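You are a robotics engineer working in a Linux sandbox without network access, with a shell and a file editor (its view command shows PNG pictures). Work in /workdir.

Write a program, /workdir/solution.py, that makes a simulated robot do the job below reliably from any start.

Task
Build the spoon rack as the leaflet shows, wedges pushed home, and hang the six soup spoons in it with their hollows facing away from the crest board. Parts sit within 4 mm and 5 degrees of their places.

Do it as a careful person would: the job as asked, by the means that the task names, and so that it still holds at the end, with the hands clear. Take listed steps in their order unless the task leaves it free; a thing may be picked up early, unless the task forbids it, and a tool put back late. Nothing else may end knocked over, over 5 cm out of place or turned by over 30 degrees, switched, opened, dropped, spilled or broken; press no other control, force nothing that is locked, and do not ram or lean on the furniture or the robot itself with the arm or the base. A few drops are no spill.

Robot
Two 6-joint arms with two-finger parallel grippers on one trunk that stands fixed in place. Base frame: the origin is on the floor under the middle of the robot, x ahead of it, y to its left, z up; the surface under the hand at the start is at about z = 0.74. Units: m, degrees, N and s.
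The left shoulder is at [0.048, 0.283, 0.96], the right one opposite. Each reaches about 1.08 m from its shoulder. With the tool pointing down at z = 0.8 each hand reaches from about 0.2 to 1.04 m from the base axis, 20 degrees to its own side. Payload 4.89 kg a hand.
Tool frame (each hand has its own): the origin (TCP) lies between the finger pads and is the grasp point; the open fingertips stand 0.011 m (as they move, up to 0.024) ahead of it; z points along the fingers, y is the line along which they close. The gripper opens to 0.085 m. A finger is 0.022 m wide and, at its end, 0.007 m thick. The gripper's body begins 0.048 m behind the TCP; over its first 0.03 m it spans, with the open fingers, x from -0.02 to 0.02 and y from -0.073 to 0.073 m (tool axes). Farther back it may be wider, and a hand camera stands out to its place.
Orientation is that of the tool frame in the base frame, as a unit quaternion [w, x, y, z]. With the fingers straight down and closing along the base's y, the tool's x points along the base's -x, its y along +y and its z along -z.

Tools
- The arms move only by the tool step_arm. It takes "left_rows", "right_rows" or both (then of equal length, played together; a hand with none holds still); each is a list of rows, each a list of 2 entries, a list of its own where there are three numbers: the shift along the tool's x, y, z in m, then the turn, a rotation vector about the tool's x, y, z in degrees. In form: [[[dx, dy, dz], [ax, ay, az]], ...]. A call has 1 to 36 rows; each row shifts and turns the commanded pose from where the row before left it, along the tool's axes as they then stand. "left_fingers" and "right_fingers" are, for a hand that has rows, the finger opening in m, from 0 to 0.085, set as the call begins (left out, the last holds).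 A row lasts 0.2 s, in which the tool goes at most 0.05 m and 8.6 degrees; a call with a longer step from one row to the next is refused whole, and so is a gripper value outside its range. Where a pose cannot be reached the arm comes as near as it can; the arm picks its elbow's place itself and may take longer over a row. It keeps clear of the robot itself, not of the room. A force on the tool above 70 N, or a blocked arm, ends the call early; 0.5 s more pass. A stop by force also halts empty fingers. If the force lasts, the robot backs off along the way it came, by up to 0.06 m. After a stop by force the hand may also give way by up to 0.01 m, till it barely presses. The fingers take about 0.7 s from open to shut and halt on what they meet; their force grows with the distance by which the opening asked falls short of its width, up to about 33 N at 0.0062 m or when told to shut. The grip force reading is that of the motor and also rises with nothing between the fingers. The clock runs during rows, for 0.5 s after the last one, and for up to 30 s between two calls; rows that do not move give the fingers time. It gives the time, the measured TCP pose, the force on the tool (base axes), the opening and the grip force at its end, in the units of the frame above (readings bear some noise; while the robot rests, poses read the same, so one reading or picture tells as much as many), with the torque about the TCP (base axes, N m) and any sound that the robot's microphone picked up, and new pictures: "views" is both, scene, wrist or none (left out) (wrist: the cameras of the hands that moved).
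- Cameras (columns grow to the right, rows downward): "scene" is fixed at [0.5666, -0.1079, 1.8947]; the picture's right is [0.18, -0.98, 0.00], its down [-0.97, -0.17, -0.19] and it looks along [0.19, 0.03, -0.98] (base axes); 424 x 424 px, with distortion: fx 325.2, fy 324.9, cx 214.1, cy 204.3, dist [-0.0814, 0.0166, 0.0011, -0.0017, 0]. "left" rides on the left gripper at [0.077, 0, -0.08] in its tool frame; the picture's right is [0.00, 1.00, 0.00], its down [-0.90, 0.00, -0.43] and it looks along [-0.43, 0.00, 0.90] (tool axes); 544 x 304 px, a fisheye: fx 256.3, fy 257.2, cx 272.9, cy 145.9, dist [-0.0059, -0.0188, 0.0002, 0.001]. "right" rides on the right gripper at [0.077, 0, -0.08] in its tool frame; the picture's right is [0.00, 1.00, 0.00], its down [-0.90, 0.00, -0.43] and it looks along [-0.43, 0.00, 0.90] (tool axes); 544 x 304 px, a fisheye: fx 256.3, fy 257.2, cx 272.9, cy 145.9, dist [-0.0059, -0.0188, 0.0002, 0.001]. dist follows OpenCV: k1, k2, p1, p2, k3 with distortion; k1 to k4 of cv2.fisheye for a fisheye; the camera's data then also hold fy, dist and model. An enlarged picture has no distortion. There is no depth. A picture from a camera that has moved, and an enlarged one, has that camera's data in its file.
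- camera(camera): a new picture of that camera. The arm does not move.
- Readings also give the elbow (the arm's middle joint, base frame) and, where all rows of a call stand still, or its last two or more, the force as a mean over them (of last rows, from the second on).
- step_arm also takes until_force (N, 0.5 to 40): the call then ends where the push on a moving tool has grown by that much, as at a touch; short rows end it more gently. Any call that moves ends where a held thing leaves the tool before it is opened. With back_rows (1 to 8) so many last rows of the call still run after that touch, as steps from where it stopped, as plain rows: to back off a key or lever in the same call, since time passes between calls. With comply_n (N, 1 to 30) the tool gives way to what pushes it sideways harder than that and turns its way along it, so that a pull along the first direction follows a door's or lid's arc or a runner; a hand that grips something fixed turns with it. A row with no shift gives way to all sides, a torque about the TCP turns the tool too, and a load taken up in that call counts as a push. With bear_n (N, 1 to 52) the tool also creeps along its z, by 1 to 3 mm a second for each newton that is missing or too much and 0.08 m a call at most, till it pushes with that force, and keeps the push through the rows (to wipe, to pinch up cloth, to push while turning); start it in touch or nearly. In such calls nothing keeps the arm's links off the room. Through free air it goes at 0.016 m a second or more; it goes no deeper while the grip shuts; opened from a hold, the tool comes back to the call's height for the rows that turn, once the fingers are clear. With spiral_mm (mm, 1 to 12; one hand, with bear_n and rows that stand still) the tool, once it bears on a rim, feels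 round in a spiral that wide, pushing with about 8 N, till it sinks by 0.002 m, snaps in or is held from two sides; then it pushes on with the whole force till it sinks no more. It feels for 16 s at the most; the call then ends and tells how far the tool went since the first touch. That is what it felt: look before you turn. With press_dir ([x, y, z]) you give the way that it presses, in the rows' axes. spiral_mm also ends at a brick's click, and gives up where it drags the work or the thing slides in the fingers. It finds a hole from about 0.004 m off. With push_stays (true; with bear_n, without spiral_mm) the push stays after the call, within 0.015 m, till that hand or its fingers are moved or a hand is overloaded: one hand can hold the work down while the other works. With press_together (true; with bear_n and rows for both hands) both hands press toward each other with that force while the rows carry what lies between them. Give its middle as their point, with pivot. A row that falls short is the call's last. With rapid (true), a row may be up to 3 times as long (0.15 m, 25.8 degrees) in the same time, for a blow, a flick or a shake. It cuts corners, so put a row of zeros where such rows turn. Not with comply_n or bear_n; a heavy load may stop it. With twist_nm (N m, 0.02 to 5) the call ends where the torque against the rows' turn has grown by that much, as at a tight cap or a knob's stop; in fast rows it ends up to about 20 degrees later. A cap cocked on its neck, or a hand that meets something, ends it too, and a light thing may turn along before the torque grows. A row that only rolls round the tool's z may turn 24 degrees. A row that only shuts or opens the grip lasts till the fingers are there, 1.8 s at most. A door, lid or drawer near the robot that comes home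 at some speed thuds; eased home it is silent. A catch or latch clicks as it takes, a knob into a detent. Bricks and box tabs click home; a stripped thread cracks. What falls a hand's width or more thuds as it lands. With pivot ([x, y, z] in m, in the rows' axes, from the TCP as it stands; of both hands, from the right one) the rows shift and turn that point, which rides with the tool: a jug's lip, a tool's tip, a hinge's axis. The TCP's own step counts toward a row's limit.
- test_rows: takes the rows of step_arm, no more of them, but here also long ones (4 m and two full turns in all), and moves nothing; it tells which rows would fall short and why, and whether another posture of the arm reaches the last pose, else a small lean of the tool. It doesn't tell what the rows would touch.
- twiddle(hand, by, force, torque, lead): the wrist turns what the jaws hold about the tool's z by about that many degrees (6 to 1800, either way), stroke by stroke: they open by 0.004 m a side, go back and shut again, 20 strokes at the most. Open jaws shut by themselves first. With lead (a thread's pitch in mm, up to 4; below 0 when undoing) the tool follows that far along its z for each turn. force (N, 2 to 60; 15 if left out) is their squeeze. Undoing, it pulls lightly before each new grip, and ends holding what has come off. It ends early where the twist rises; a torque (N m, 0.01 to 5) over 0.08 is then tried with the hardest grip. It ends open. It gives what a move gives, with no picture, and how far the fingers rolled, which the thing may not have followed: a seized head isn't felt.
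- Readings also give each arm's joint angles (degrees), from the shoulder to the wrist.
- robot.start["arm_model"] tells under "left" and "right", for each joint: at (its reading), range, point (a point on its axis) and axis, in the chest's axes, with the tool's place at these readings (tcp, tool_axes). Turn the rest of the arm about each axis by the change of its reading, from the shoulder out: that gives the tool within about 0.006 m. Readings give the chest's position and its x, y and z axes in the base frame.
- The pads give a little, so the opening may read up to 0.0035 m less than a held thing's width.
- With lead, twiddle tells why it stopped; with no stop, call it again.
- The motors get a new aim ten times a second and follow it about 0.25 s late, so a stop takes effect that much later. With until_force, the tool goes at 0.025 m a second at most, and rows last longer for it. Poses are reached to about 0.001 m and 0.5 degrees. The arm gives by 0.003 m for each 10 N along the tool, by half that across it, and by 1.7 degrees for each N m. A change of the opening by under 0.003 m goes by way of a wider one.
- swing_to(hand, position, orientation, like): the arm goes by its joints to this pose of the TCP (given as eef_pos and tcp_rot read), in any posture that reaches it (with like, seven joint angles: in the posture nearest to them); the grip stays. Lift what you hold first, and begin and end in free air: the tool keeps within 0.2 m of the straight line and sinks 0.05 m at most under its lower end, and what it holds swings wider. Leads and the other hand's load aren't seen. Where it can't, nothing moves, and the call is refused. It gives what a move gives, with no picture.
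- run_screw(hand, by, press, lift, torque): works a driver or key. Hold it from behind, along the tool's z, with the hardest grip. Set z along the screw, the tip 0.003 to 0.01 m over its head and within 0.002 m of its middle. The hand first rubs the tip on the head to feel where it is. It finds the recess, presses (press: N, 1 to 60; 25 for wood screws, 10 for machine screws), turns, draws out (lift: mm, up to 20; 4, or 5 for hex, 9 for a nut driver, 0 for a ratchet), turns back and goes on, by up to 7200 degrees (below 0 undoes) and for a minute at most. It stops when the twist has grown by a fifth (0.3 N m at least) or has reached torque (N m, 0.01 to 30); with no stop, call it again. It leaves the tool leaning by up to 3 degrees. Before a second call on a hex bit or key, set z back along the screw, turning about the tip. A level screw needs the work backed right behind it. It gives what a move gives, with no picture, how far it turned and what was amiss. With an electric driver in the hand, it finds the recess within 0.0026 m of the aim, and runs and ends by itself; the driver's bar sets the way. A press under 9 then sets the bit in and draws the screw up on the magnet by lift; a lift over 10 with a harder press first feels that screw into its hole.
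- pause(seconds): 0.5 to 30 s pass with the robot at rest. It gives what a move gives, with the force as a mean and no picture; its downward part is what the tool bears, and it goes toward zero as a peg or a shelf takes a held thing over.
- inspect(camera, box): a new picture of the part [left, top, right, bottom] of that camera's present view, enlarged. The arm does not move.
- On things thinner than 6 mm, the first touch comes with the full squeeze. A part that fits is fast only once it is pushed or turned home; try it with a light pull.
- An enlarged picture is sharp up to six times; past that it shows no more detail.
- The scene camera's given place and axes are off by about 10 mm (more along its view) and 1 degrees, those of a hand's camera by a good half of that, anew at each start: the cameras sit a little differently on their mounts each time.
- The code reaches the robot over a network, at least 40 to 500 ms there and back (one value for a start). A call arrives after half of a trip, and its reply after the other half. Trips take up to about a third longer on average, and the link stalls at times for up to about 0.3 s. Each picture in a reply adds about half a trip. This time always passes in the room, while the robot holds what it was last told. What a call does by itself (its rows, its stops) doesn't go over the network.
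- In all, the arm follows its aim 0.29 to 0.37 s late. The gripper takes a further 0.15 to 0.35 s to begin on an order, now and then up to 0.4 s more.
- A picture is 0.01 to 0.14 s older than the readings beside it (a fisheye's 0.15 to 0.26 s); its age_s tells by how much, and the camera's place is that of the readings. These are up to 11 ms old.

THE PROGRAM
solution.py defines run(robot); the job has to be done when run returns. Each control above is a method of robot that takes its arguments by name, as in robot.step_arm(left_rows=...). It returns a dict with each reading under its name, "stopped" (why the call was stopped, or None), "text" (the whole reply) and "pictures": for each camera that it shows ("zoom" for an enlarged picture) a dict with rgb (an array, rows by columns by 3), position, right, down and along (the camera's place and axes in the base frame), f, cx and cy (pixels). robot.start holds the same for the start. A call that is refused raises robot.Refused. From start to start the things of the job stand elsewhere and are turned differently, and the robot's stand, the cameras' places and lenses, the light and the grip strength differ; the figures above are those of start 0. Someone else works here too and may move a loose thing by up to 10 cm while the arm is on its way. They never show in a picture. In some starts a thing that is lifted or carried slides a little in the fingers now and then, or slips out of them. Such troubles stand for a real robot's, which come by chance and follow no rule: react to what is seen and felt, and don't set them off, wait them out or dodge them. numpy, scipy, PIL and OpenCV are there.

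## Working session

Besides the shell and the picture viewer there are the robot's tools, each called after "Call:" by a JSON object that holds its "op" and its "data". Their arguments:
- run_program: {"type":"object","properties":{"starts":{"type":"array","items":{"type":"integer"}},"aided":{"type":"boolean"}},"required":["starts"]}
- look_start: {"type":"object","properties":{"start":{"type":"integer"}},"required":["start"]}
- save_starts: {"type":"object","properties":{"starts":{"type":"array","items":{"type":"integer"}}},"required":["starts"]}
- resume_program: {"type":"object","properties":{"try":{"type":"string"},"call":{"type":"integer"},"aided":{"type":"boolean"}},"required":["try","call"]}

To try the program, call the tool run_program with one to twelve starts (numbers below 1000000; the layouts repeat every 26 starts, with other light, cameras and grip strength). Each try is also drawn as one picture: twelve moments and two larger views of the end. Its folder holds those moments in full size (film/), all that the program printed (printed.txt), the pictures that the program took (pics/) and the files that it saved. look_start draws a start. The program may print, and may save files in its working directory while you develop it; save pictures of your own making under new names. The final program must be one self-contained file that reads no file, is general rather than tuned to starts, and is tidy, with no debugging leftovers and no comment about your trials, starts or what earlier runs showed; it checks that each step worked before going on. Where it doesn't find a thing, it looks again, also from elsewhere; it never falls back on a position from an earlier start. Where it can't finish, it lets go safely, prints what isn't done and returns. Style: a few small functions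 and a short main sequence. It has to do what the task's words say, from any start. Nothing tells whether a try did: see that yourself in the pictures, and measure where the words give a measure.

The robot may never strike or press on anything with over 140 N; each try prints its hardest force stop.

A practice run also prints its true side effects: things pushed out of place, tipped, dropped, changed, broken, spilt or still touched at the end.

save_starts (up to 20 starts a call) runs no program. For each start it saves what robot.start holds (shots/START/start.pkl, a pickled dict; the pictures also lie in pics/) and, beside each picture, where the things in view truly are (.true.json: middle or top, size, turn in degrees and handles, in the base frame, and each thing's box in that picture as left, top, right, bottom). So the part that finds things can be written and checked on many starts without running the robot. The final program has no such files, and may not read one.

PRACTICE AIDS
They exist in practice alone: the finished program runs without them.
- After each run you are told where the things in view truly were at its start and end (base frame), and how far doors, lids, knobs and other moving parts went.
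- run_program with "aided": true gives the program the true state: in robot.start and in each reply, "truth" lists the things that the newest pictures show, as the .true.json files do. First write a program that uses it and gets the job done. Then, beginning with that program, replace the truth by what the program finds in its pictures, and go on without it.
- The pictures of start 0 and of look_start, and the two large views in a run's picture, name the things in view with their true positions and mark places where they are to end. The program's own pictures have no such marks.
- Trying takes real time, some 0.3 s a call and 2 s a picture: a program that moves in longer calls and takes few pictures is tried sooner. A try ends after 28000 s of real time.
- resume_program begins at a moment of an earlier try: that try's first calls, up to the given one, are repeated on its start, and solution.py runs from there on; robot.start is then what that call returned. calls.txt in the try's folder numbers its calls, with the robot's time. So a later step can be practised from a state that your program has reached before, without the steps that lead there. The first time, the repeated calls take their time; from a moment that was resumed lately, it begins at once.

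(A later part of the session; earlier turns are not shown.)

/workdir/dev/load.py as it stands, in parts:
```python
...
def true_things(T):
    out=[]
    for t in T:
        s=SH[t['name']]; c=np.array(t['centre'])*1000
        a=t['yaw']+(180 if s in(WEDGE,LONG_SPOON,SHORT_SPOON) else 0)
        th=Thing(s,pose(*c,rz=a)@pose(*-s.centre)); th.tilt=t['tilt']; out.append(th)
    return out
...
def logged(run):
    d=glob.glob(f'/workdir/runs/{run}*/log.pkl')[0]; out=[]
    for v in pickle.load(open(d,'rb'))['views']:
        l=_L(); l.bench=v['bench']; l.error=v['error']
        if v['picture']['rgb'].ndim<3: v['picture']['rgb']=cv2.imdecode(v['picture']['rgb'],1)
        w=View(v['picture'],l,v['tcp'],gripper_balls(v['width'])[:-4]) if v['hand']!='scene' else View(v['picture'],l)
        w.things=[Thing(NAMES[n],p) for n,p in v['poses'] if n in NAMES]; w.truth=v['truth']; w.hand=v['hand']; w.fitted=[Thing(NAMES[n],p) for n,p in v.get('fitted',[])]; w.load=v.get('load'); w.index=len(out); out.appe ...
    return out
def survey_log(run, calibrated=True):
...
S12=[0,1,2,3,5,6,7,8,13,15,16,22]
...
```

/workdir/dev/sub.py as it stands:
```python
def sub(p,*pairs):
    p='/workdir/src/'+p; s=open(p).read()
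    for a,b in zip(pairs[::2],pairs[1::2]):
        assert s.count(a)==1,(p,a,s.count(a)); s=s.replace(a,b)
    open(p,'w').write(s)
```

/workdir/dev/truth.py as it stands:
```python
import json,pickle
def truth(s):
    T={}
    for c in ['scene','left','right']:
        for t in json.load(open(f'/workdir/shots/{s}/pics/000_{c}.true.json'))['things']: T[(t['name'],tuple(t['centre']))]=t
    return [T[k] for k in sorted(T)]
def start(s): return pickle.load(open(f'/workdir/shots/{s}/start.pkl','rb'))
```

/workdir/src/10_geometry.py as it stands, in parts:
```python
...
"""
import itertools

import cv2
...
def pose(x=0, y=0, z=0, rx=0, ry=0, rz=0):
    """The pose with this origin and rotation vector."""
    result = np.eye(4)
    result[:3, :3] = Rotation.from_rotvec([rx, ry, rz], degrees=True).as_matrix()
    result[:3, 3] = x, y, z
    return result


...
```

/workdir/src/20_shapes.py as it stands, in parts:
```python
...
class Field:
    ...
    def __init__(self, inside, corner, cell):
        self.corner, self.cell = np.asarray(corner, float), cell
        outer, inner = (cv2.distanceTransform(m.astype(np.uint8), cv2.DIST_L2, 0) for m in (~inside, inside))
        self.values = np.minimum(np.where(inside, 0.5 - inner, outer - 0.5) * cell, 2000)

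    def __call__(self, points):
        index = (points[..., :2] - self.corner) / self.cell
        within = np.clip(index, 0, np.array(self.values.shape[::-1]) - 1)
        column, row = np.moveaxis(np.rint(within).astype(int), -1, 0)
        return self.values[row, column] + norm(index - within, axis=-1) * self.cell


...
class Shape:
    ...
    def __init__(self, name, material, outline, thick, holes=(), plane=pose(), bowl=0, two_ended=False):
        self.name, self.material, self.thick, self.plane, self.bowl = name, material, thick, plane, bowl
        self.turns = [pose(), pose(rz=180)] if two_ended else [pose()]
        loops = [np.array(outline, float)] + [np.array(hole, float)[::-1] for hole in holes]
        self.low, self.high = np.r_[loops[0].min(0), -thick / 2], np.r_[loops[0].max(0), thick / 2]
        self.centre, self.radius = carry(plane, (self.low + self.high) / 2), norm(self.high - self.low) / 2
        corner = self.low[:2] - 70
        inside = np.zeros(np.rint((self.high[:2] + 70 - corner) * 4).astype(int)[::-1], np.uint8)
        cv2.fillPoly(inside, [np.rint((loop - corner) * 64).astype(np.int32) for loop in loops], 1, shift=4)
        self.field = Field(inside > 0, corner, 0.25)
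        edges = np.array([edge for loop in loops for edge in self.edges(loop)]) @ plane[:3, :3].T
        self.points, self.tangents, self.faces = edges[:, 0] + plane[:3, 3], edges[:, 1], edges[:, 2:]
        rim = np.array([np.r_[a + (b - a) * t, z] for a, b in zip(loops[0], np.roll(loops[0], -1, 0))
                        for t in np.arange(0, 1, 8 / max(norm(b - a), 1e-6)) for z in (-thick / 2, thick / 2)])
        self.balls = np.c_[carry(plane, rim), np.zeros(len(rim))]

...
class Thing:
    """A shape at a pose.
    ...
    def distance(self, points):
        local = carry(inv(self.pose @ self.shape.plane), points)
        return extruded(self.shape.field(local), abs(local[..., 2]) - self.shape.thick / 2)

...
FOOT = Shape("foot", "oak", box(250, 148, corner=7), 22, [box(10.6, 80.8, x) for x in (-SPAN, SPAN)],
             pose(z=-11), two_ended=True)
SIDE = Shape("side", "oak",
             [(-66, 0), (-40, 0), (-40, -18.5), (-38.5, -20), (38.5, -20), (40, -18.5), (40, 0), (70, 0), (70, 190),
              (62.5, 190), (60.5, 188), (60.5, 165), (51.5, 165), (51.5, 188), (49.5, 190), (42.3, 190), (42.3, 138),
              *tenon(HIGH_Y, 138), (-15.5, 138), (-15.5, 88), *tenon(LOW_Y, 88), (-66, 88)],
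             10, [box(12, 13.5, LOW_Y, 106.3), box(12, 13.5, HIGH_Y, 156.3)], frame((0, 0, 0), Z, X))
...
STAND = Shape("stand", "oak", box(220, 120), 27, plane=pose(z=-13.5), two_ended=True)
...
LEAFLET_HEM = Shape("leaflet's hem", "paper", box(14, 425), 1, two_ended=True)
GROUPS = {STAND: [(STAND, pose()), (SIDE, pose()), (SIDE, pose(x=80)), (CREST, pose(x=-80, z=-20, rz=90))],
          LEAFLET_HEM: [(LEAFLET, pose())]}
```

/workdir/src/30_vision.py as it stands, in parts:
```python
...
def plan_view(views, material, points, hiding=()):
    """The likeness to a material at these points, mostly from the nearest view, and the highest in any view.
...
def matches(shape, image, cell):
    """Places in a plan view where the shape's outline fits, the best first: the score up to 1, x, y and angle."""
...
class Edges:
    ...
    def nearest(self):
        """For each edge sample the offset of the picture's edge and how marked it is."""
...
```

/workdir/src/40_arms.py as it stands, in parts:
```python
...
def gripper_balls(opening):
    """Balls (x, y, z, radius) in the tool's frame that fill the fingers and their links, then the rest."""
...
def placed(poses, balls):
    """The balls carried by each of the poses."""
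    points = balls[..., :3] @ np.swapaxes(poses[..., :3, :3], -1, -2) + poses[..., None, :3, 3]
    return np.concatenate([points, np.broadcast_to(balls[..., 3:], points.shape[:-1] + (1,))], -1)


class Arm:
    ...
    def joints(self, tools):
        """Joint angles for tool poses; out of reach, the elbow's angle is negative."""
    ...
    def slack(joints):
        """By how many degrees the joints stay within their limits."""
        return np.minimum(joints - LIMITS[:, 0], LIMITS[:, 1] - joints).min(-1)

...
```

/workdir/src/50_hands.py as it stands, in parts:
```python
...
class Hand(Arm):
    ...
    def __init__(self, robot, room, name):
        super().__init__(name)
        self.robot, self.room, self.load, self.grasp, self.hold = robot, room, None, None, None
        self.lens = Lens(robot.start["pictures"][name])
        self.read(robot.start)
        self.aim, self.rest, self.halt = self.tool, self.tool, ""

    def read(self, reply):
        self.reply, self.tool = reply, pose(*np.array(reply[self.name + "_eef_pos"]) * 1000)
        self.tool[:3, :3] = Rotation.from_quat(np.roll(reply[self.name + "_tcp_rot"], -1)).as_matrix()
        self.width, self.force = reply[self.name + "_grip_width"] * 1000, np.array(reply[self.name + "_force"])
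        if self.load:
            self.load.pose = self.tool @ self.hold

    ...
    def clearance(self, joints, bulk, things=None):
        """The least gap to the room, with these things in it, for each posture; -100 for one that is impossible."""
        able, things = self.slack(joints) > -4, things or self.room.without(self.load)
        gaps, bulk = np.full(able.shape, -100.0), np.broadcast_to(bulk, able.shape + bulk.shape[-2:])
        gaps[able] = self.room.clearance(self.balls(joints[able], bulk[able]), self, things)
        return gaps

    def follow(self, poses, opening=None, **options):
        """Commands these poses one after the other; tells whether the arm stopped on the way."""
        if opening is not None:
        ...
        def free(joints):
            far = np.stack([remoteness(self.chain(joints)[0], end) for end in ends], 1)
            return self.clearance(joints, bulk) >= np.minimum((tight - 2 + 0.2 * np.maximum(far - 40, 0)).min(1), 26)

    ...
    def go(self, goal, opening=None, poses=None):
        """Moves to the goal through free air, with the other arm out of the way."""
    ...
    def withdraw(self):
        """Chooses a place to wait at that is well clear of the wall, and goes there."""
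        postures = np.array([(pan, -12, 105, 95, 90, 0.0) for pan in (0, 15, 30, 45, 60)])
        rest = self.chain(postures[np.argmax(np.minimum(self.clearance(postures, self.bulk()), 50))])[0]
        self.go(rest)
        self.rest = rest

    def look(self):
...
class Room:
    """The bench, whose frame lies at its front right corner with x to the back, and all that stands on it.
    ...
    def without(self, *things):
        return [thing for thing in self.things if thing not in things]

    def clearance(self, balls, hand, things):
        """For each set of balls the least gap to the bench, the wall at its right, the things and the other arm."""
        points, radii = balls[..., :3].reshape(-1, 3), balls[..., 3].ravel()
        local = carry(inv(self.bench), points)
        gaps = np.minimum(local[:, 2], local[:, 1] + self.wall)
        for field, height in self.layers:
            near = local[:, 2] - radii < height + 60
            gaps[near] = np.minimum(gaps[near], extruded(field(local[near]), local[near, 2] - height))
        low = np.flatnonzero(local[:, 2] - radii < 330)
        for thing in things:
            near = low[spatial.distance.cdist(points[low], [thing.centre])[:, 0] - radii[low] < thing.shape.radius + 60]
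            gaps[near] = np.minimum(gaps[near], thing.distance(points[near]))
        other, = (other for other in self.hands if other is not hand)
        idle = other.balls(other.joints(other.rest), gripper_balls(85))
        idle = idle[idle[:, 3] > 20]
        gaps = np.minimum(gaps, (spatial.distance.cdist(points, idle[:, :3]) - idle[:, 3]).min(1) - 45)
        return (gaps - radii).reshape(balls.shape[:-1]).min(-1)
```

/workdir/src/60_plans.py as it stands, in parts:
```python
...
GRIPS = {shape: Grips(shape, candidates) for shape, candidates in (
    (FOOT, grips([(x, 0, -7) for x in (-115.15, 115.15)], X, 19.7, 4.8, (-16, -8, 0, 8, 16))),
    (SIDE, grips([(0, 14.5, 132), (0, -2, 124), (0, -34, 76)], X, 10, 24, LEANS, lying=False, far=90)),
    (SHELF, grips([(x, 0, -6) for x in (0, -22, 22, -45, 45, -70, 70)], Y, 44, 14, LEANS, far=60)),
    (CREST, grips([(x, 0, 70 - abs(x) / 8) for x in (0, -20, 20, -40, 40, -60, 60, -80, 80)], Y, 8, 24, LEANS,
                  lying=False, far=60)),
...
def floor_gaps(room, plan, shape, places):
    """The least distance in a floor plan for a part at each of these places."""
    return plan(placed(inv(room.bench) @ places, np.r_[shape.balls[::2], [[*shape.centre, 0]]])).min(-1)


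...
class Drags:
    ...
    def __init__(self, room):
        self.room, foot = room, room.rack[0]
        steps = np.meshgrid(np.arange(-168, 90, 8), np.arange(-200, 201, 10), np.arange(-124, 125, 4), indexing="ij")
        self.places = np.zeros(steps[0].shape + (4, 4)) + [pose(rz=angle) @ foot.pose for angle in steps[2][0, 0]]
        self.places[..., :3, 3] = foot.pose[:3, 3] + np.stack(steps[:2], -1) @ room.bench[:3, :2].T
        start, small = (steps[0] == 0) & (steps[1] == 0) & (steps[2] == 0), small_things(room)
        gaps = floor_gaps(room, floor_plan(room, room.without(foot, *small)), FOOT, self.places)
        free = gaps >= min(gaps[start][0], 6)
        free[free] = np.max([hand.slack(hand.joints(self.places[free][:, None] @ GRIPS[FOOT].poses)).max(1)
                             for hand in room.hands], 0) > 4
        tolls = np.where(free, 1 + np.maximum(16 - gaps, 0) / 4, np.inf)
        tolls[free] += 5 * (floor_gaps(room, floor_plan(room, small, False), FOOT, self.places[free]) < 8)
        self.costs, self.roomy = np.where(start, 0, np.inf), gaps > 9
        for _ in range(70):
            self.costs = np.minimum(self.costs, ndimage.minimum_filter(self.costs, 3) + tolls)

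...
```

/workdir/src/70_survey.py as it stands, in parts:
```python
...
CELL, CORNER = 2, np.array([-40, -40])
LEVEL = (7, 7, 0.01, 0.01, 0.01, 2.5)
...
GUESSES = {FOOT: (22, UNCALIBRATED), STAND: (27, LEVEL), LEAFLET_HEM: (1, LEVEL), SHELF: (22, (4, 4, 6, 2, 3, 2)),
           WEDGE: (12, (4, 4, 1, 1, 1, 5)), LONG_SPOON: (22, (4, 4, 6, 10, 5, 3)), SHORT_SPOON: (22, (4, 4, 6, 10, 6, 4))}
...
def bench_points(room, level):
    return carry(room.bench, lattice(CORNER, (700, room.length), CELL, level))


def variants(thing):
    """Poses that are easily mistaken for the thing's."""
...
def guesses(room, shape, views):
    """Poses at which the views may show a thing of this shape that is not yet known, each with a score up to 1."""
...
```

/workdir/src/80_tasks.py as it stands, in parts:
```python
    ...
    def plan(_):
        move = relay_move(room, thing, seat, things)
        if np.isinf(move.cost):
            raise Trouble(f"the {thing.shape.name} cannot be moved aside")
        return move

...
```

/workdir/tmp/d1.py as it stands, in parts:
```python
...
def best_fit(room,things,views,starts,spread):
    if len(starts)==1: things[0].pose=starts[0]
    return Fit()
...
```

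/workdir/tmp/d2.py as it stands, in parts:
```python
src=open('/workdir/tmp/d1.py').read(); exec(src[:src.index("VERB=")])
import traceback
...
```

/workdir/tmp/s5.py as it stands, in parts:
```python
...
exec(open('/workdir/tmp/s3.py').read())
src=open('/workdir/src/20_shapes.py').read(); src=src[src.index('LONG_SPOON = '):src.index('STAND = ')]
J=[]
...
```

```bash
cd /workdir; export OMP_NUM_THREADS=1 OPENBLAS_NUM_THREADS=1; for s in 4 9 10 11 14 17 18 19 20 21 23; do cp runs/017_start$s/room.pkl tmp/room$s.pkl; done; ls tmp/room*; ls runs/017_start9 | head; du -sh runs; df -h /workdir | tail -1
cat > tmp/m1.py <<'E'
import resource,sys
def rss(): return resource.getrusage(resource.RUSAGE_SELF).ru_maxrss//1024
src=open('/workdir/tmp/d1.py').read(); exec(src[:src.index("VERB=")])
print('after import',rss(),time.process_time())
def wrap(name):
    inner=globals()[name]
    def outer(*a,**k):
        r0=rss(); t0=time.time()
        try: return inner(*a,**k)
        finally:
            if rss()>r0 or time.time()-t0>1.5: print('  ',name,r0,'->',rss(),'%.1fs'%(time.time()-t0),flush=True)
    globals()[name]=outer
for n in 'relay_move direct_move way_to_site look_at Drags'.split(): wrap(n)
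exec(src[src.index("VERB="):])
E
python tmp/m1.py q 10
```

```text
tmp/room0.pkl
tmp/room1.pkl
tmp/room10.pkl
tmp/room11.pkl
tmp/room13.pkl
tmp/room14.pkl
tmp/room15.pkl
tmp/room16.pkl
tmp/room17.pkl
tmp/room18.pkl
tmp/room19.pkl
tmp/room2.pkl
tmp/room20.pkl
tmp/room21.pkl
tmp/room22.pkl
tmp/room23.pkl
tmp/room3.pkl
tmp/room4.pkl
tmp/room5.pkl
tmp/room6.pkl
tmp/room7.pkl
tmp/room8.pkl
tmp/room9.pkl
calls.txt
film
film.png
log.pkl
log.txt
pics
printed.txt
room.pkl
solution.py
1.2G	runs
/dev/vda        252G  2.6G   79G   4% /
after import 198 4.097199768
   way_to_site 198 -> 213 1.4s
   relay_move 222 -> 1024 9.1s
   relay_move 1024 -> 1024 9.2s
   relay_move 1024 -> 1067 8.1s
   relay_move 1067 -> 1067 7.5s
   relay_move 1067 -> 1210 13.6s
   relay_move 1210 -> 1210 12.9s
   relay_move 1210 -> 1210 4.0s
   look_at 1210 -> 1210 1.6s
   relay_move 1210 -> 1210 4.6s
   relay_move 1210 -> 1210 3.1s
   relay_move 1210 -> 1210 3.6s
10 sim889 cpu180 siL0 siL0 shR0 shR0 weL3> weR1 weL1 weL2> weR0 weL3> weL0 crL2 loR0 loR1 loR2 shR0 shR5> shL2 shR9> shR2
```

```bash
cd /workdir; export OMP_NUM_THREADS=1 OPENBLAS_NUM_THREADS=1
cat > tmp/e.py <<'E'
exec(open('/workdir/dev/sub.py').read())
sub('50_hands.py',
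'''        able, things = self.slack(joints) > -4, things or self.room.without(self.load)
        gaps, bulk = np.full(able.shape, -100.0), np.broadcast_to(bulk, able.shape + bulk.shape[-2:])
        gaps[able] = self.room.clearance(self.balls(joints[able], bulk[able]), self, things)
        return gaps
''',
'''        able, things = self.slack(joints) > -4, things or self.room.without(self.load)
        gaps, bulk = np.full(able.shape, -100.0), np.broadcast_to(bulk, able.shape + bulk.shape[-2:])
        for first in range(0, able.sum(), 400):
            batch = tuple(index[first:first + 400] for index in np.nonzero(able))
            gaps[batch] = self.room.clearance(self.balls(joints[batch], bulk[batch]), self, things)
        return gaps
''',
'''        low = np.flatnonzero(local[:, 2] - radii < 330)
        for thing in things:
            near = low[spatial.distance.cdist(points[low], [thing.centre])[:, 0] - radii[low] < thing.shape.radius + 60]
            gaps[near] = np.minimum(gaps[near], thing.distance(points[near]))
        other, = (other for other in self.hands if other is not hand)
        idle = other.balls(other.joints(other.rest), gripper_balls(85))
        idle = idle[idle[:, 3] > 20]
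        gaps = np.minimum(gaps, (spatial.distance.cdist(points, idle[:, :3]) - idle[:, 3]).min(1) - 45)
''',
'''        low = np.flatnonzero(local[:, 2] - radii < 330)
        for thing, far in zip(things, spatial.distance.cdist([thing.centre for thing in things] + [X], points[low])):
            near = low[far - radii[low] < thing.shape.radius + 40]
            if len(near):
                gaps[near] = np.minimum(gaps[near], thing.distance(points[near]))
        idle, = (other.idle for other in self.hands if other is not hand)
        near = np.all((points > idle[:, :3].min(0) - 220) & (points < idle[:, :3].max(0) + 220), 1)
        gaps[near] = np.minimum(gaps[near], (spatial.distance.cdist(points[near], idle[:, :3]) - idle[:, 3]).min(1) - 45)
''',
'''        self.aim, self.rest, self.halt = self.tool, self.tool, ""
''',
'''        self.aim, self.halt = self.tool, ""
        self.wait_at(self.tool)

    def wait_at(self, rest):
        """Makes this the pose in which the hand waits while the other works; idle fills the arm there."""
        balls = self.balls(self.joints(rest), gripper_balls(85))
        self.rest, self.idle = rest, balls[balls[:, 3] > 20]
''',
'''        self.go(rest)
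        self.rest = rest
''','''        self.go(rest)
        self.wait_at(rest)
''')
E
python tmp/e.py; python tmp/m1.py q 10
```

```text
after import 198 3.922096207
   relay_move 198 -> 219 3.6s
   relay_move 219 -> 222 2.8s
   relay_move 222 -> 222 1.9s
   relay_move 222 -> 222 2.1s
   relay_move 222 -> 222 4.1s
   relay_move 222 -> 222 4.1s
   relay_move 222 -> 222 1.8s
10 sim889 cpu71 siL0 siL0 shR0 shR0 weL3> weR1 weL1 weL2> weR0 weL3> weL0 crL2 loR0 loR1 loR2 shR0 shR5> shL2 shR9> shR2
```

```bash
cd /workdir; export OMP_NUM_THREADS=1 OPENBLAS_NUM_THREADS=1; cat > tmp/e.py <<'E'
exec(open('/workdir/dev/sub.py').read())
sub('20_shapes.py',
'''        self.values = np.minimum(np.where(inside, 0.5 - inner, outer - 0.5) * cell, 2000)
''','''        self.values = np.float16(np.minimum(np.where(inside, 0.5 - inner, outer - 0.5) * cell, 2000))
''',
'''        corner = self.low[:2] - 70
        inside = np.zeros(np.rint((self.high[:2] + 70 - corner) * 4).astype(int)[::-1], np.uint8)
''','''        corner = self.low[:2] - 40
        inside = np.zeros(np.rint((self.high[:2] + 40 - corner) * 4).astype(int)[::-1], np.uint8)
''',
'''        index = (points[..., :2] - self.corner) / self.cell
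        within = np.clip(index, 0, np.array(self.values.shape[::-1]) - 1)
        column, row = np.moveaxis(np.rint(within).astype(int), -1, 0)
        return self.values[row, column] + norm(index - within, axis=-1) * self.cell
''','''        x, y = ((points[..., axis] - self.corner[axis]) / self.cell for axis in (0, 1))
        row, column = (np.clip(index, 0, size - 1) for index, size in zip((y, x), self.values.shape))
        return self.values[np.int32(row + 0.5), np.int32(column + 0.5)] + np.hypot(x - column, y - row) * self.cell
''')
sub('60_plans.py',
'''    return plan(placed(inv(room.bench) @ places, np.r_[shape.balls[::2], [[*shape.centre, 0]]])).min(-1)
''','''    local, points = inv(room.bench) @ places, [*shape.balls[::2, :3], shape.centre]
    return functools.reduce(np.minimum, (plan(local[..., :2, :3] @ point + local[..., :2, 3]) for point in points))
''',
'''        free[free] = np.max([hand.slack(hand.joints(self.places[free][:, None] @ GRIPS[FOOT].poses)).max(1)
                             for hand in room.hands], 0) > 4
''','''        reached = np.zeros_like(free)
        for hand, grip in itertools.product(room.hands, GRIPS[FOOT].poses):
            reached[free & ~reached] = hand.slack(hand.joints(self.places[free & ~reached] @ grip)) > 4
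        free &= reached
''')
sub('10_geometry.py','import itertools\n','import functools\nimport itertools\n')
E
python tmp/e.py; python tmp/m2.py | tail -2; python tmp/m1.py q 2 11
```

```text
src/90_main.py ({'VmHWM': 149, 'RssAnon': 78, 'RssFile': 51, 'RssShmem': 0}, 3.3)
float16 [('foot', 2), ('side', 1), ('shelf', 1), ('crest board', 1), ('stand', 1), ('leaflet', 3), ("leaflet's hem", 1)]
after import 150 3.652096827
   Drags 150 -> 155 3.3s
   way_to_site 150 -> 156 14.5s
   relay_move 156 -> 159 0.8s
   relay_move 159 -> 175 4.7s
   look_at 175 -> 175 2.0s
   relay_move 175 -> 175 4.5s
   Drags 175 -> 175 3.1s
   way_to_site 175 -> 175 14.8s
   relay_move 175 -> 175 1.9s
   relay_move 175 -> 175 1.7s
   relay_move 175 -> 175 1.7s
   relay_move 175 -> 175 1.7s
2 sim914 cpu110 loR4> weR3> foR2> foR0> siR0 siL0 shR0 shR0 weR1 weL2 weR0 weL1 crL1 loR0 loR1 loL1 shR1 shR4> shR2 shR6> shL2
   relay_move 175 -> 188 4.4s
   relay_move 188 -> 188 4.3s
   relay_move 188 -> 188 1.6s
11 sim845 cpu73 siR0 siL0 shR0 shR0 weR1 weL1 weL2> weR0 weL1 crL2 loR0 loR1 loR5> loL1 shR1 shR4> shL2 shR4> shL2
```

```bash
cd /workdir; export OMP_NUM_THREADS=1 OPENBLAS_NUM_THREADS=1; cat > tmp/t1.py <<'E'
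exec(open('/workdir/dev/load.py').read())
RUNS=['017_start%d'%s for s in (12,9,17,18)]+['014_start%d'%s for s in S12]
def overview_of(run):
    if run.startswith('017'):
        V=logged(run); D=pickle.load(open(f'/workdir/runs/{run}/log.pkl','rb'))
        room=Room.__new__(Room); room.things=[]; room.layers=[]; room.hands=[]; room.bench=D['bench']
    else: room,V=survey_log(run)
    room.length=1400; V=V[2:9]
    return room,V
if __name__=='__main__':
  for run in RUNS[:int(sys.argv[1])]:
    room,V=overview_of(run); s=int(run.split('start')[1]); T=true_things(truth(s))
    room.things=[t for t in T if t.shape is FOOT]
    sides=[t.centre for t in T if t.shape is SIDE]; out=[]
    for score,where in guesses(room,STAND,V)[:8]:
        things=[Thing(part,where@offset) for part,offset in GROUPS[STAND]]
        fit=best_fit(room,things,nearest(V,things[0],3),variants(things[0]),LEVEL)
        d=min(norm(things[1].centre-c) for c in sides) if sides else -1
        out.append('%.2f/%.2f d%.0f'%(score,fit.support,d))
    print(run,out,flush=True)
E
python tmp/t1.py 16
```

```text
017_start12 ['0.62/0.31 d355', '0.62/0.28 d325', '0.57/0.44 d352', '0.57/0.34 d502', '0.54/0.44 d535', '0.52/0.39 d371', '0.52/0.77 d1', '0.51/0.33 d497']
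017_start9 ['0.73/0.81 d0', '0.68/0.33 d287', '0.66/0.32 d319', '0.56/0.44 d370', '0.52/0.42 d516', '0.50/0.37 d758', '0.49/0.40 d359', '0.49/0.40 d485']
017_start17 ['0.66/0.31 d339', '0.62/0.30 d373', '0.62/0.81 d0', '0.62/0.23 d74', '0.59/0.38 d363', '0.52/0.44 d512', '0.51/0.40 d378', '0.50/0.42 d351']
017_start18 ['0.66/0.78 d1', '0.59/0.30 d548', '0.56/0.40 d315', '0.51/0.42 d457', '0.50/0.38 d318', '0.48/0.35 d333', '0.48/0.33 d821', '0.48/0.23 d55']
014_start0 ['0.70/0.26 d292', '0.61/0.67 d1', '0.59/0.25 d327', '0.58/0.23 d251', '0.57/0.30 d318', '0.54/0.30 d465', '0.52/0.34 d432', '0.52/0.25 d539']
014_start1 ['0.72/0.79 d1', '0.60/0.30 d327', '0.60/0.31 d292', '0.52/0.42 d515', '0.51/0.41 d343', '0.51/0.46 d518', '0.48/0.38 d462', '0.47/0.28 d464']
014_start2 ['0.79/0.63 d1', '0.61/0.35 d332', '0.59/0.34 d297', '0.58/0.42 d338', '0.49/0.44 d459', '0.49/0.44 d477', '0.48/0.36 d351', '0.47/0.24 d50']
014_start3 ['0.81/0.79 d0', '0.58/0.39 d371', '0.53/0.43 d515', '0.53/0.30 d304', '0.51/0.26 d326', '0.50/0.40 d491', '0.49/0.40 d380', '0.48/0.40 d370']
014_start5 ['0.66/0.78 d1', '0.58/0.35 d574', '0.56/0.27 d363', '0.54/0.41 d436', '0.51/0.31 d532', '0.47/0.42 d626', '0.46/0.21 d273', '0.46/0.36 d427']
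014_start6 ['0.74/0.82 d1', '0.67/0.31 d262', '0.66/0.30 d299', '0.52/0.43 d377', '0.48/0.47 d508', '0.47/0.26 d48', '0.45/0.39 d538', '0.45/0.28 d321']
014_start7 ['0.75/0.84 d0', '0.64/0.34 d301', '0.62/0.32 d263', '0.58/0.39 d363', '0.57/0.27 d505', '0.53/0.44 d500', '0.53/0.33 d369', '0.52/0.45 d536']
014_start8 ['0.75/0.78 d1', '0.69/0.31 d259', '0.63/0.28 d286', '0.61/0.28 d244', '0.55/0.45 d398', '0.51/0.38 d529', '0.48/0.34 d443', '0.48/0.39 d401']
014_start13 ['0.71/0.23 d277', '0.70/0.67 d1', '0.63/0.21 d319', '0.54/0.22 d232', '0.53/0.34 d337', '0.52/0.34 d459', '0.47/0.30 d345', '0.46/0.27 d406']
014_start15 ['0.69/0.77 d0', '0.55/0.45 d342', '0.50/0.44 d477', '0.49/0.34 d490', '0.47/0.31 d291', '0.46/0.40 d460', '0.46/0.31 d468', '0.46/0.29 d546']
014_start16 ['0.67/0.74 d1', '0.66/0.13 d844', '0.59/0.37 d370', '0.55/0.10 d817', '0.54/0.34 d497', '0.53/0.22 d378', '0.53/0.21 d340', '0.53/0.14 d848']
014_start22 ['0.75/0.78 d1', '0.53/0.42 d375', '0.50/0.30 d543', '0.49/0.29 d799', '0.48/0.18 d63', '0.47/0.41 d516', '0.46/0.40 d360', '0.46/0.38 d394']
```

```bash
cd /workdir; export OMP_NUM_THREADS=1 OPENBLAS_NUM_THREADS=1; cat > tmp/t2.py <<'E'
src=open('/workdir/tmp/t1.py').read(); exec(src[:src.index("if __name__")])
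for run in RUNS:
    room,V=overview_of(run); s=int(run.split('start')[1]); T=true_things(truth(s)); line=''
    for shape in (FOOT,STAND,LEAFLET_HEM):
        out=[]
        if shape is STAND:
            green = plan_view(V, "bench", bench_points(room, 0), room.things)[1]
            oak=plan_view(V,"oak",bench_points(room,20),room.things)[0]
            image=np.where(green<0,-1,np.sqrt((1-green)*np.clip(oak,0,1)))
            G=[(sc,room.bench@pose(*CORNER+(x,y),13.5,rz=a)@pose(*-shape.centre)) for sc,x,y,a in matches(shape,image,CELL)]
        else: G=guesses(room,shape,V)
        found=[]
        for score,where in G[:4]:
            things=[Thing(part,where@offset) for part,offset in GROUPS.get(shape,[(shape,pose())])]
            fit=best_fit(room,things,nearest(V,things[0],1 if shape is FOOT else 3),variants(things[0]),GUESSES[shape][1])
            out.append('%.2f/%.2f'%(score,fit.support)); found.append((score+fit.support,things))
        room.things+=max(found,key=lambda f:f[0])[1]; line+=' | '+' '.join(out)
    print(run[9:],line,flush=True)
E
python tmp/t2.py
```

```text
12  | 0.83/0.74 0.63/0.46 0.60/0.55 0.47/0.58 | 0.58/0.77 0.53/0.28 0.52/0.29 0.45/0.48 | 0.44/0.89 0.42/0.71 0.42/0.70 0.33/0.38
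9  | 0.80/0.92 0.61/0.52 0.56/0.55 0.35/0.49 | 0.62/0.81 0.53/0.33 0.50/0.32 0.44/0.37 | 0.53/0.67 0.31/0.36 0.30/0.43 0.30/0.38
17  | 0.82/0.91 0.63/0.56 0.60/0.54 0.36/0.35 | 0.52/0.31 0.52/0.81 0.50/0.38 0.49/0.30 | 0.58/0.67 0.36/0.45 0.35/0.43 0.34/0.43
18  | 0.75/0.93 0.57/0.51 0.56/0.63 0.46/0.50 | 0.57/0.78 0.45/0.36 0.39/0.33 0.39/0.28 | 0.55/0.59 0.42/0.56 0.33/0.36 0.33/0.38
0  | 0.87/0.82 0.65/0.80 0.61/0.38 0.43/0.48 | 0.60/0.67 0.57/0.27 0.51/0.23 0.47/0.24 | 0.55/0.49 0.50/0.38 0.33/0.34 0.33/0.28
1  | 0.80/0.85 0.62/0.57 0.60/0.51 0.32/0.51 | 0.55/0.79 0.51/0.31 0.48/0.30 0.41/0.41 | 0.46/0.65 0.38/0.49 0.34/0.41 0.34/0.37
2  | 0.74/0.94 0.57/0.39 0.54/0.53 0.43/0.26 | 0.63/0.63 0.47/0.35 0.47/0.34 0.43/0.37 | 0.46/0.50 0.34/0.39 0.33/0.34 0.33/0.32
3  | 0.81/0.97 0.60/0.57 0.57/0.58 0.47/0.46 | 0.63/0.78 0.44/0.34 0.36/0.43 0.35/0.39 | 0.56/0.61 0.38/0.45 0.33/0.31 0.33/0.33
5  | 0.81/0.80 0.63/0.78 0.51/0.53 0.44/0.44 | 0.60/0.78 0.42/0.29 0.37/0.24 0.37/0.22 | 0.58/0.63 0.40/0.61 0.29/0.33 0.28/0.37
6  | 0.75/0.95 0.59/0.56 0.55/0.56 0.46/0.39 | 0.62/0.81 0.52/0.31 0.51/0.30 0.44/0.37 | 0.58/0.64 0.31/0.42 0.31/0.35 0.31/0.35
7  | 0.87/0.83 0.66/0.51 0.63/0.55 0.42/0.38 | 0.60/0.83 0.50/0.31 0.50/0.29 0.47/0.32 | 0.56/0.50 0.37/0.37 0.36/0.30 0.36/0.32
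8  | 0.80/0.91 0.62/0.53 0.54/0.56 0.41/0.55 | 0.62/0.78 0.57/0.30 0.53/0.28 0.52/0.28 | 0.46/0.52 0.45/0.34 0.41/0.40 0.40/0.39
13  | 0.78/0.88 0.61/0.57 0.58/0.55 0.37/0.41 | 0.58/0.23 0.54/0.67 0.50/0.20 0.48/0.21 | 0.52/0.61 0.41/0.32 0.41/0.49 0.41/0.44
15  | 0.79/0.98 0.60/0.67 0.47/0.69 0.35/0.37 | 0.54/0.77 0.35/0.36 0.34/0.34 0.34/0.31 | 0.47/0.53 0.47/0.53 0.41/0.36 0.31/0.42
16  | 0.76/0.94 0.61/0.58 0.56/0.57 0.37/0.50 | 0.59/0.74 0.45/0.24 0.45/0.73 0.44/0.34 | 0.52/0.68 0.49/0.49 0.33/0.24 0.31/0.40
22  | 0.78/0.90 0.59/0.47 0.54/0.53 0.34/0.40 | 0.65/0.78 0.52/0.78 0.41/0.34 0.35/0.38 | 0.55/0.61 0.38/0.49 0.35/0.33 0.35/0.36
```

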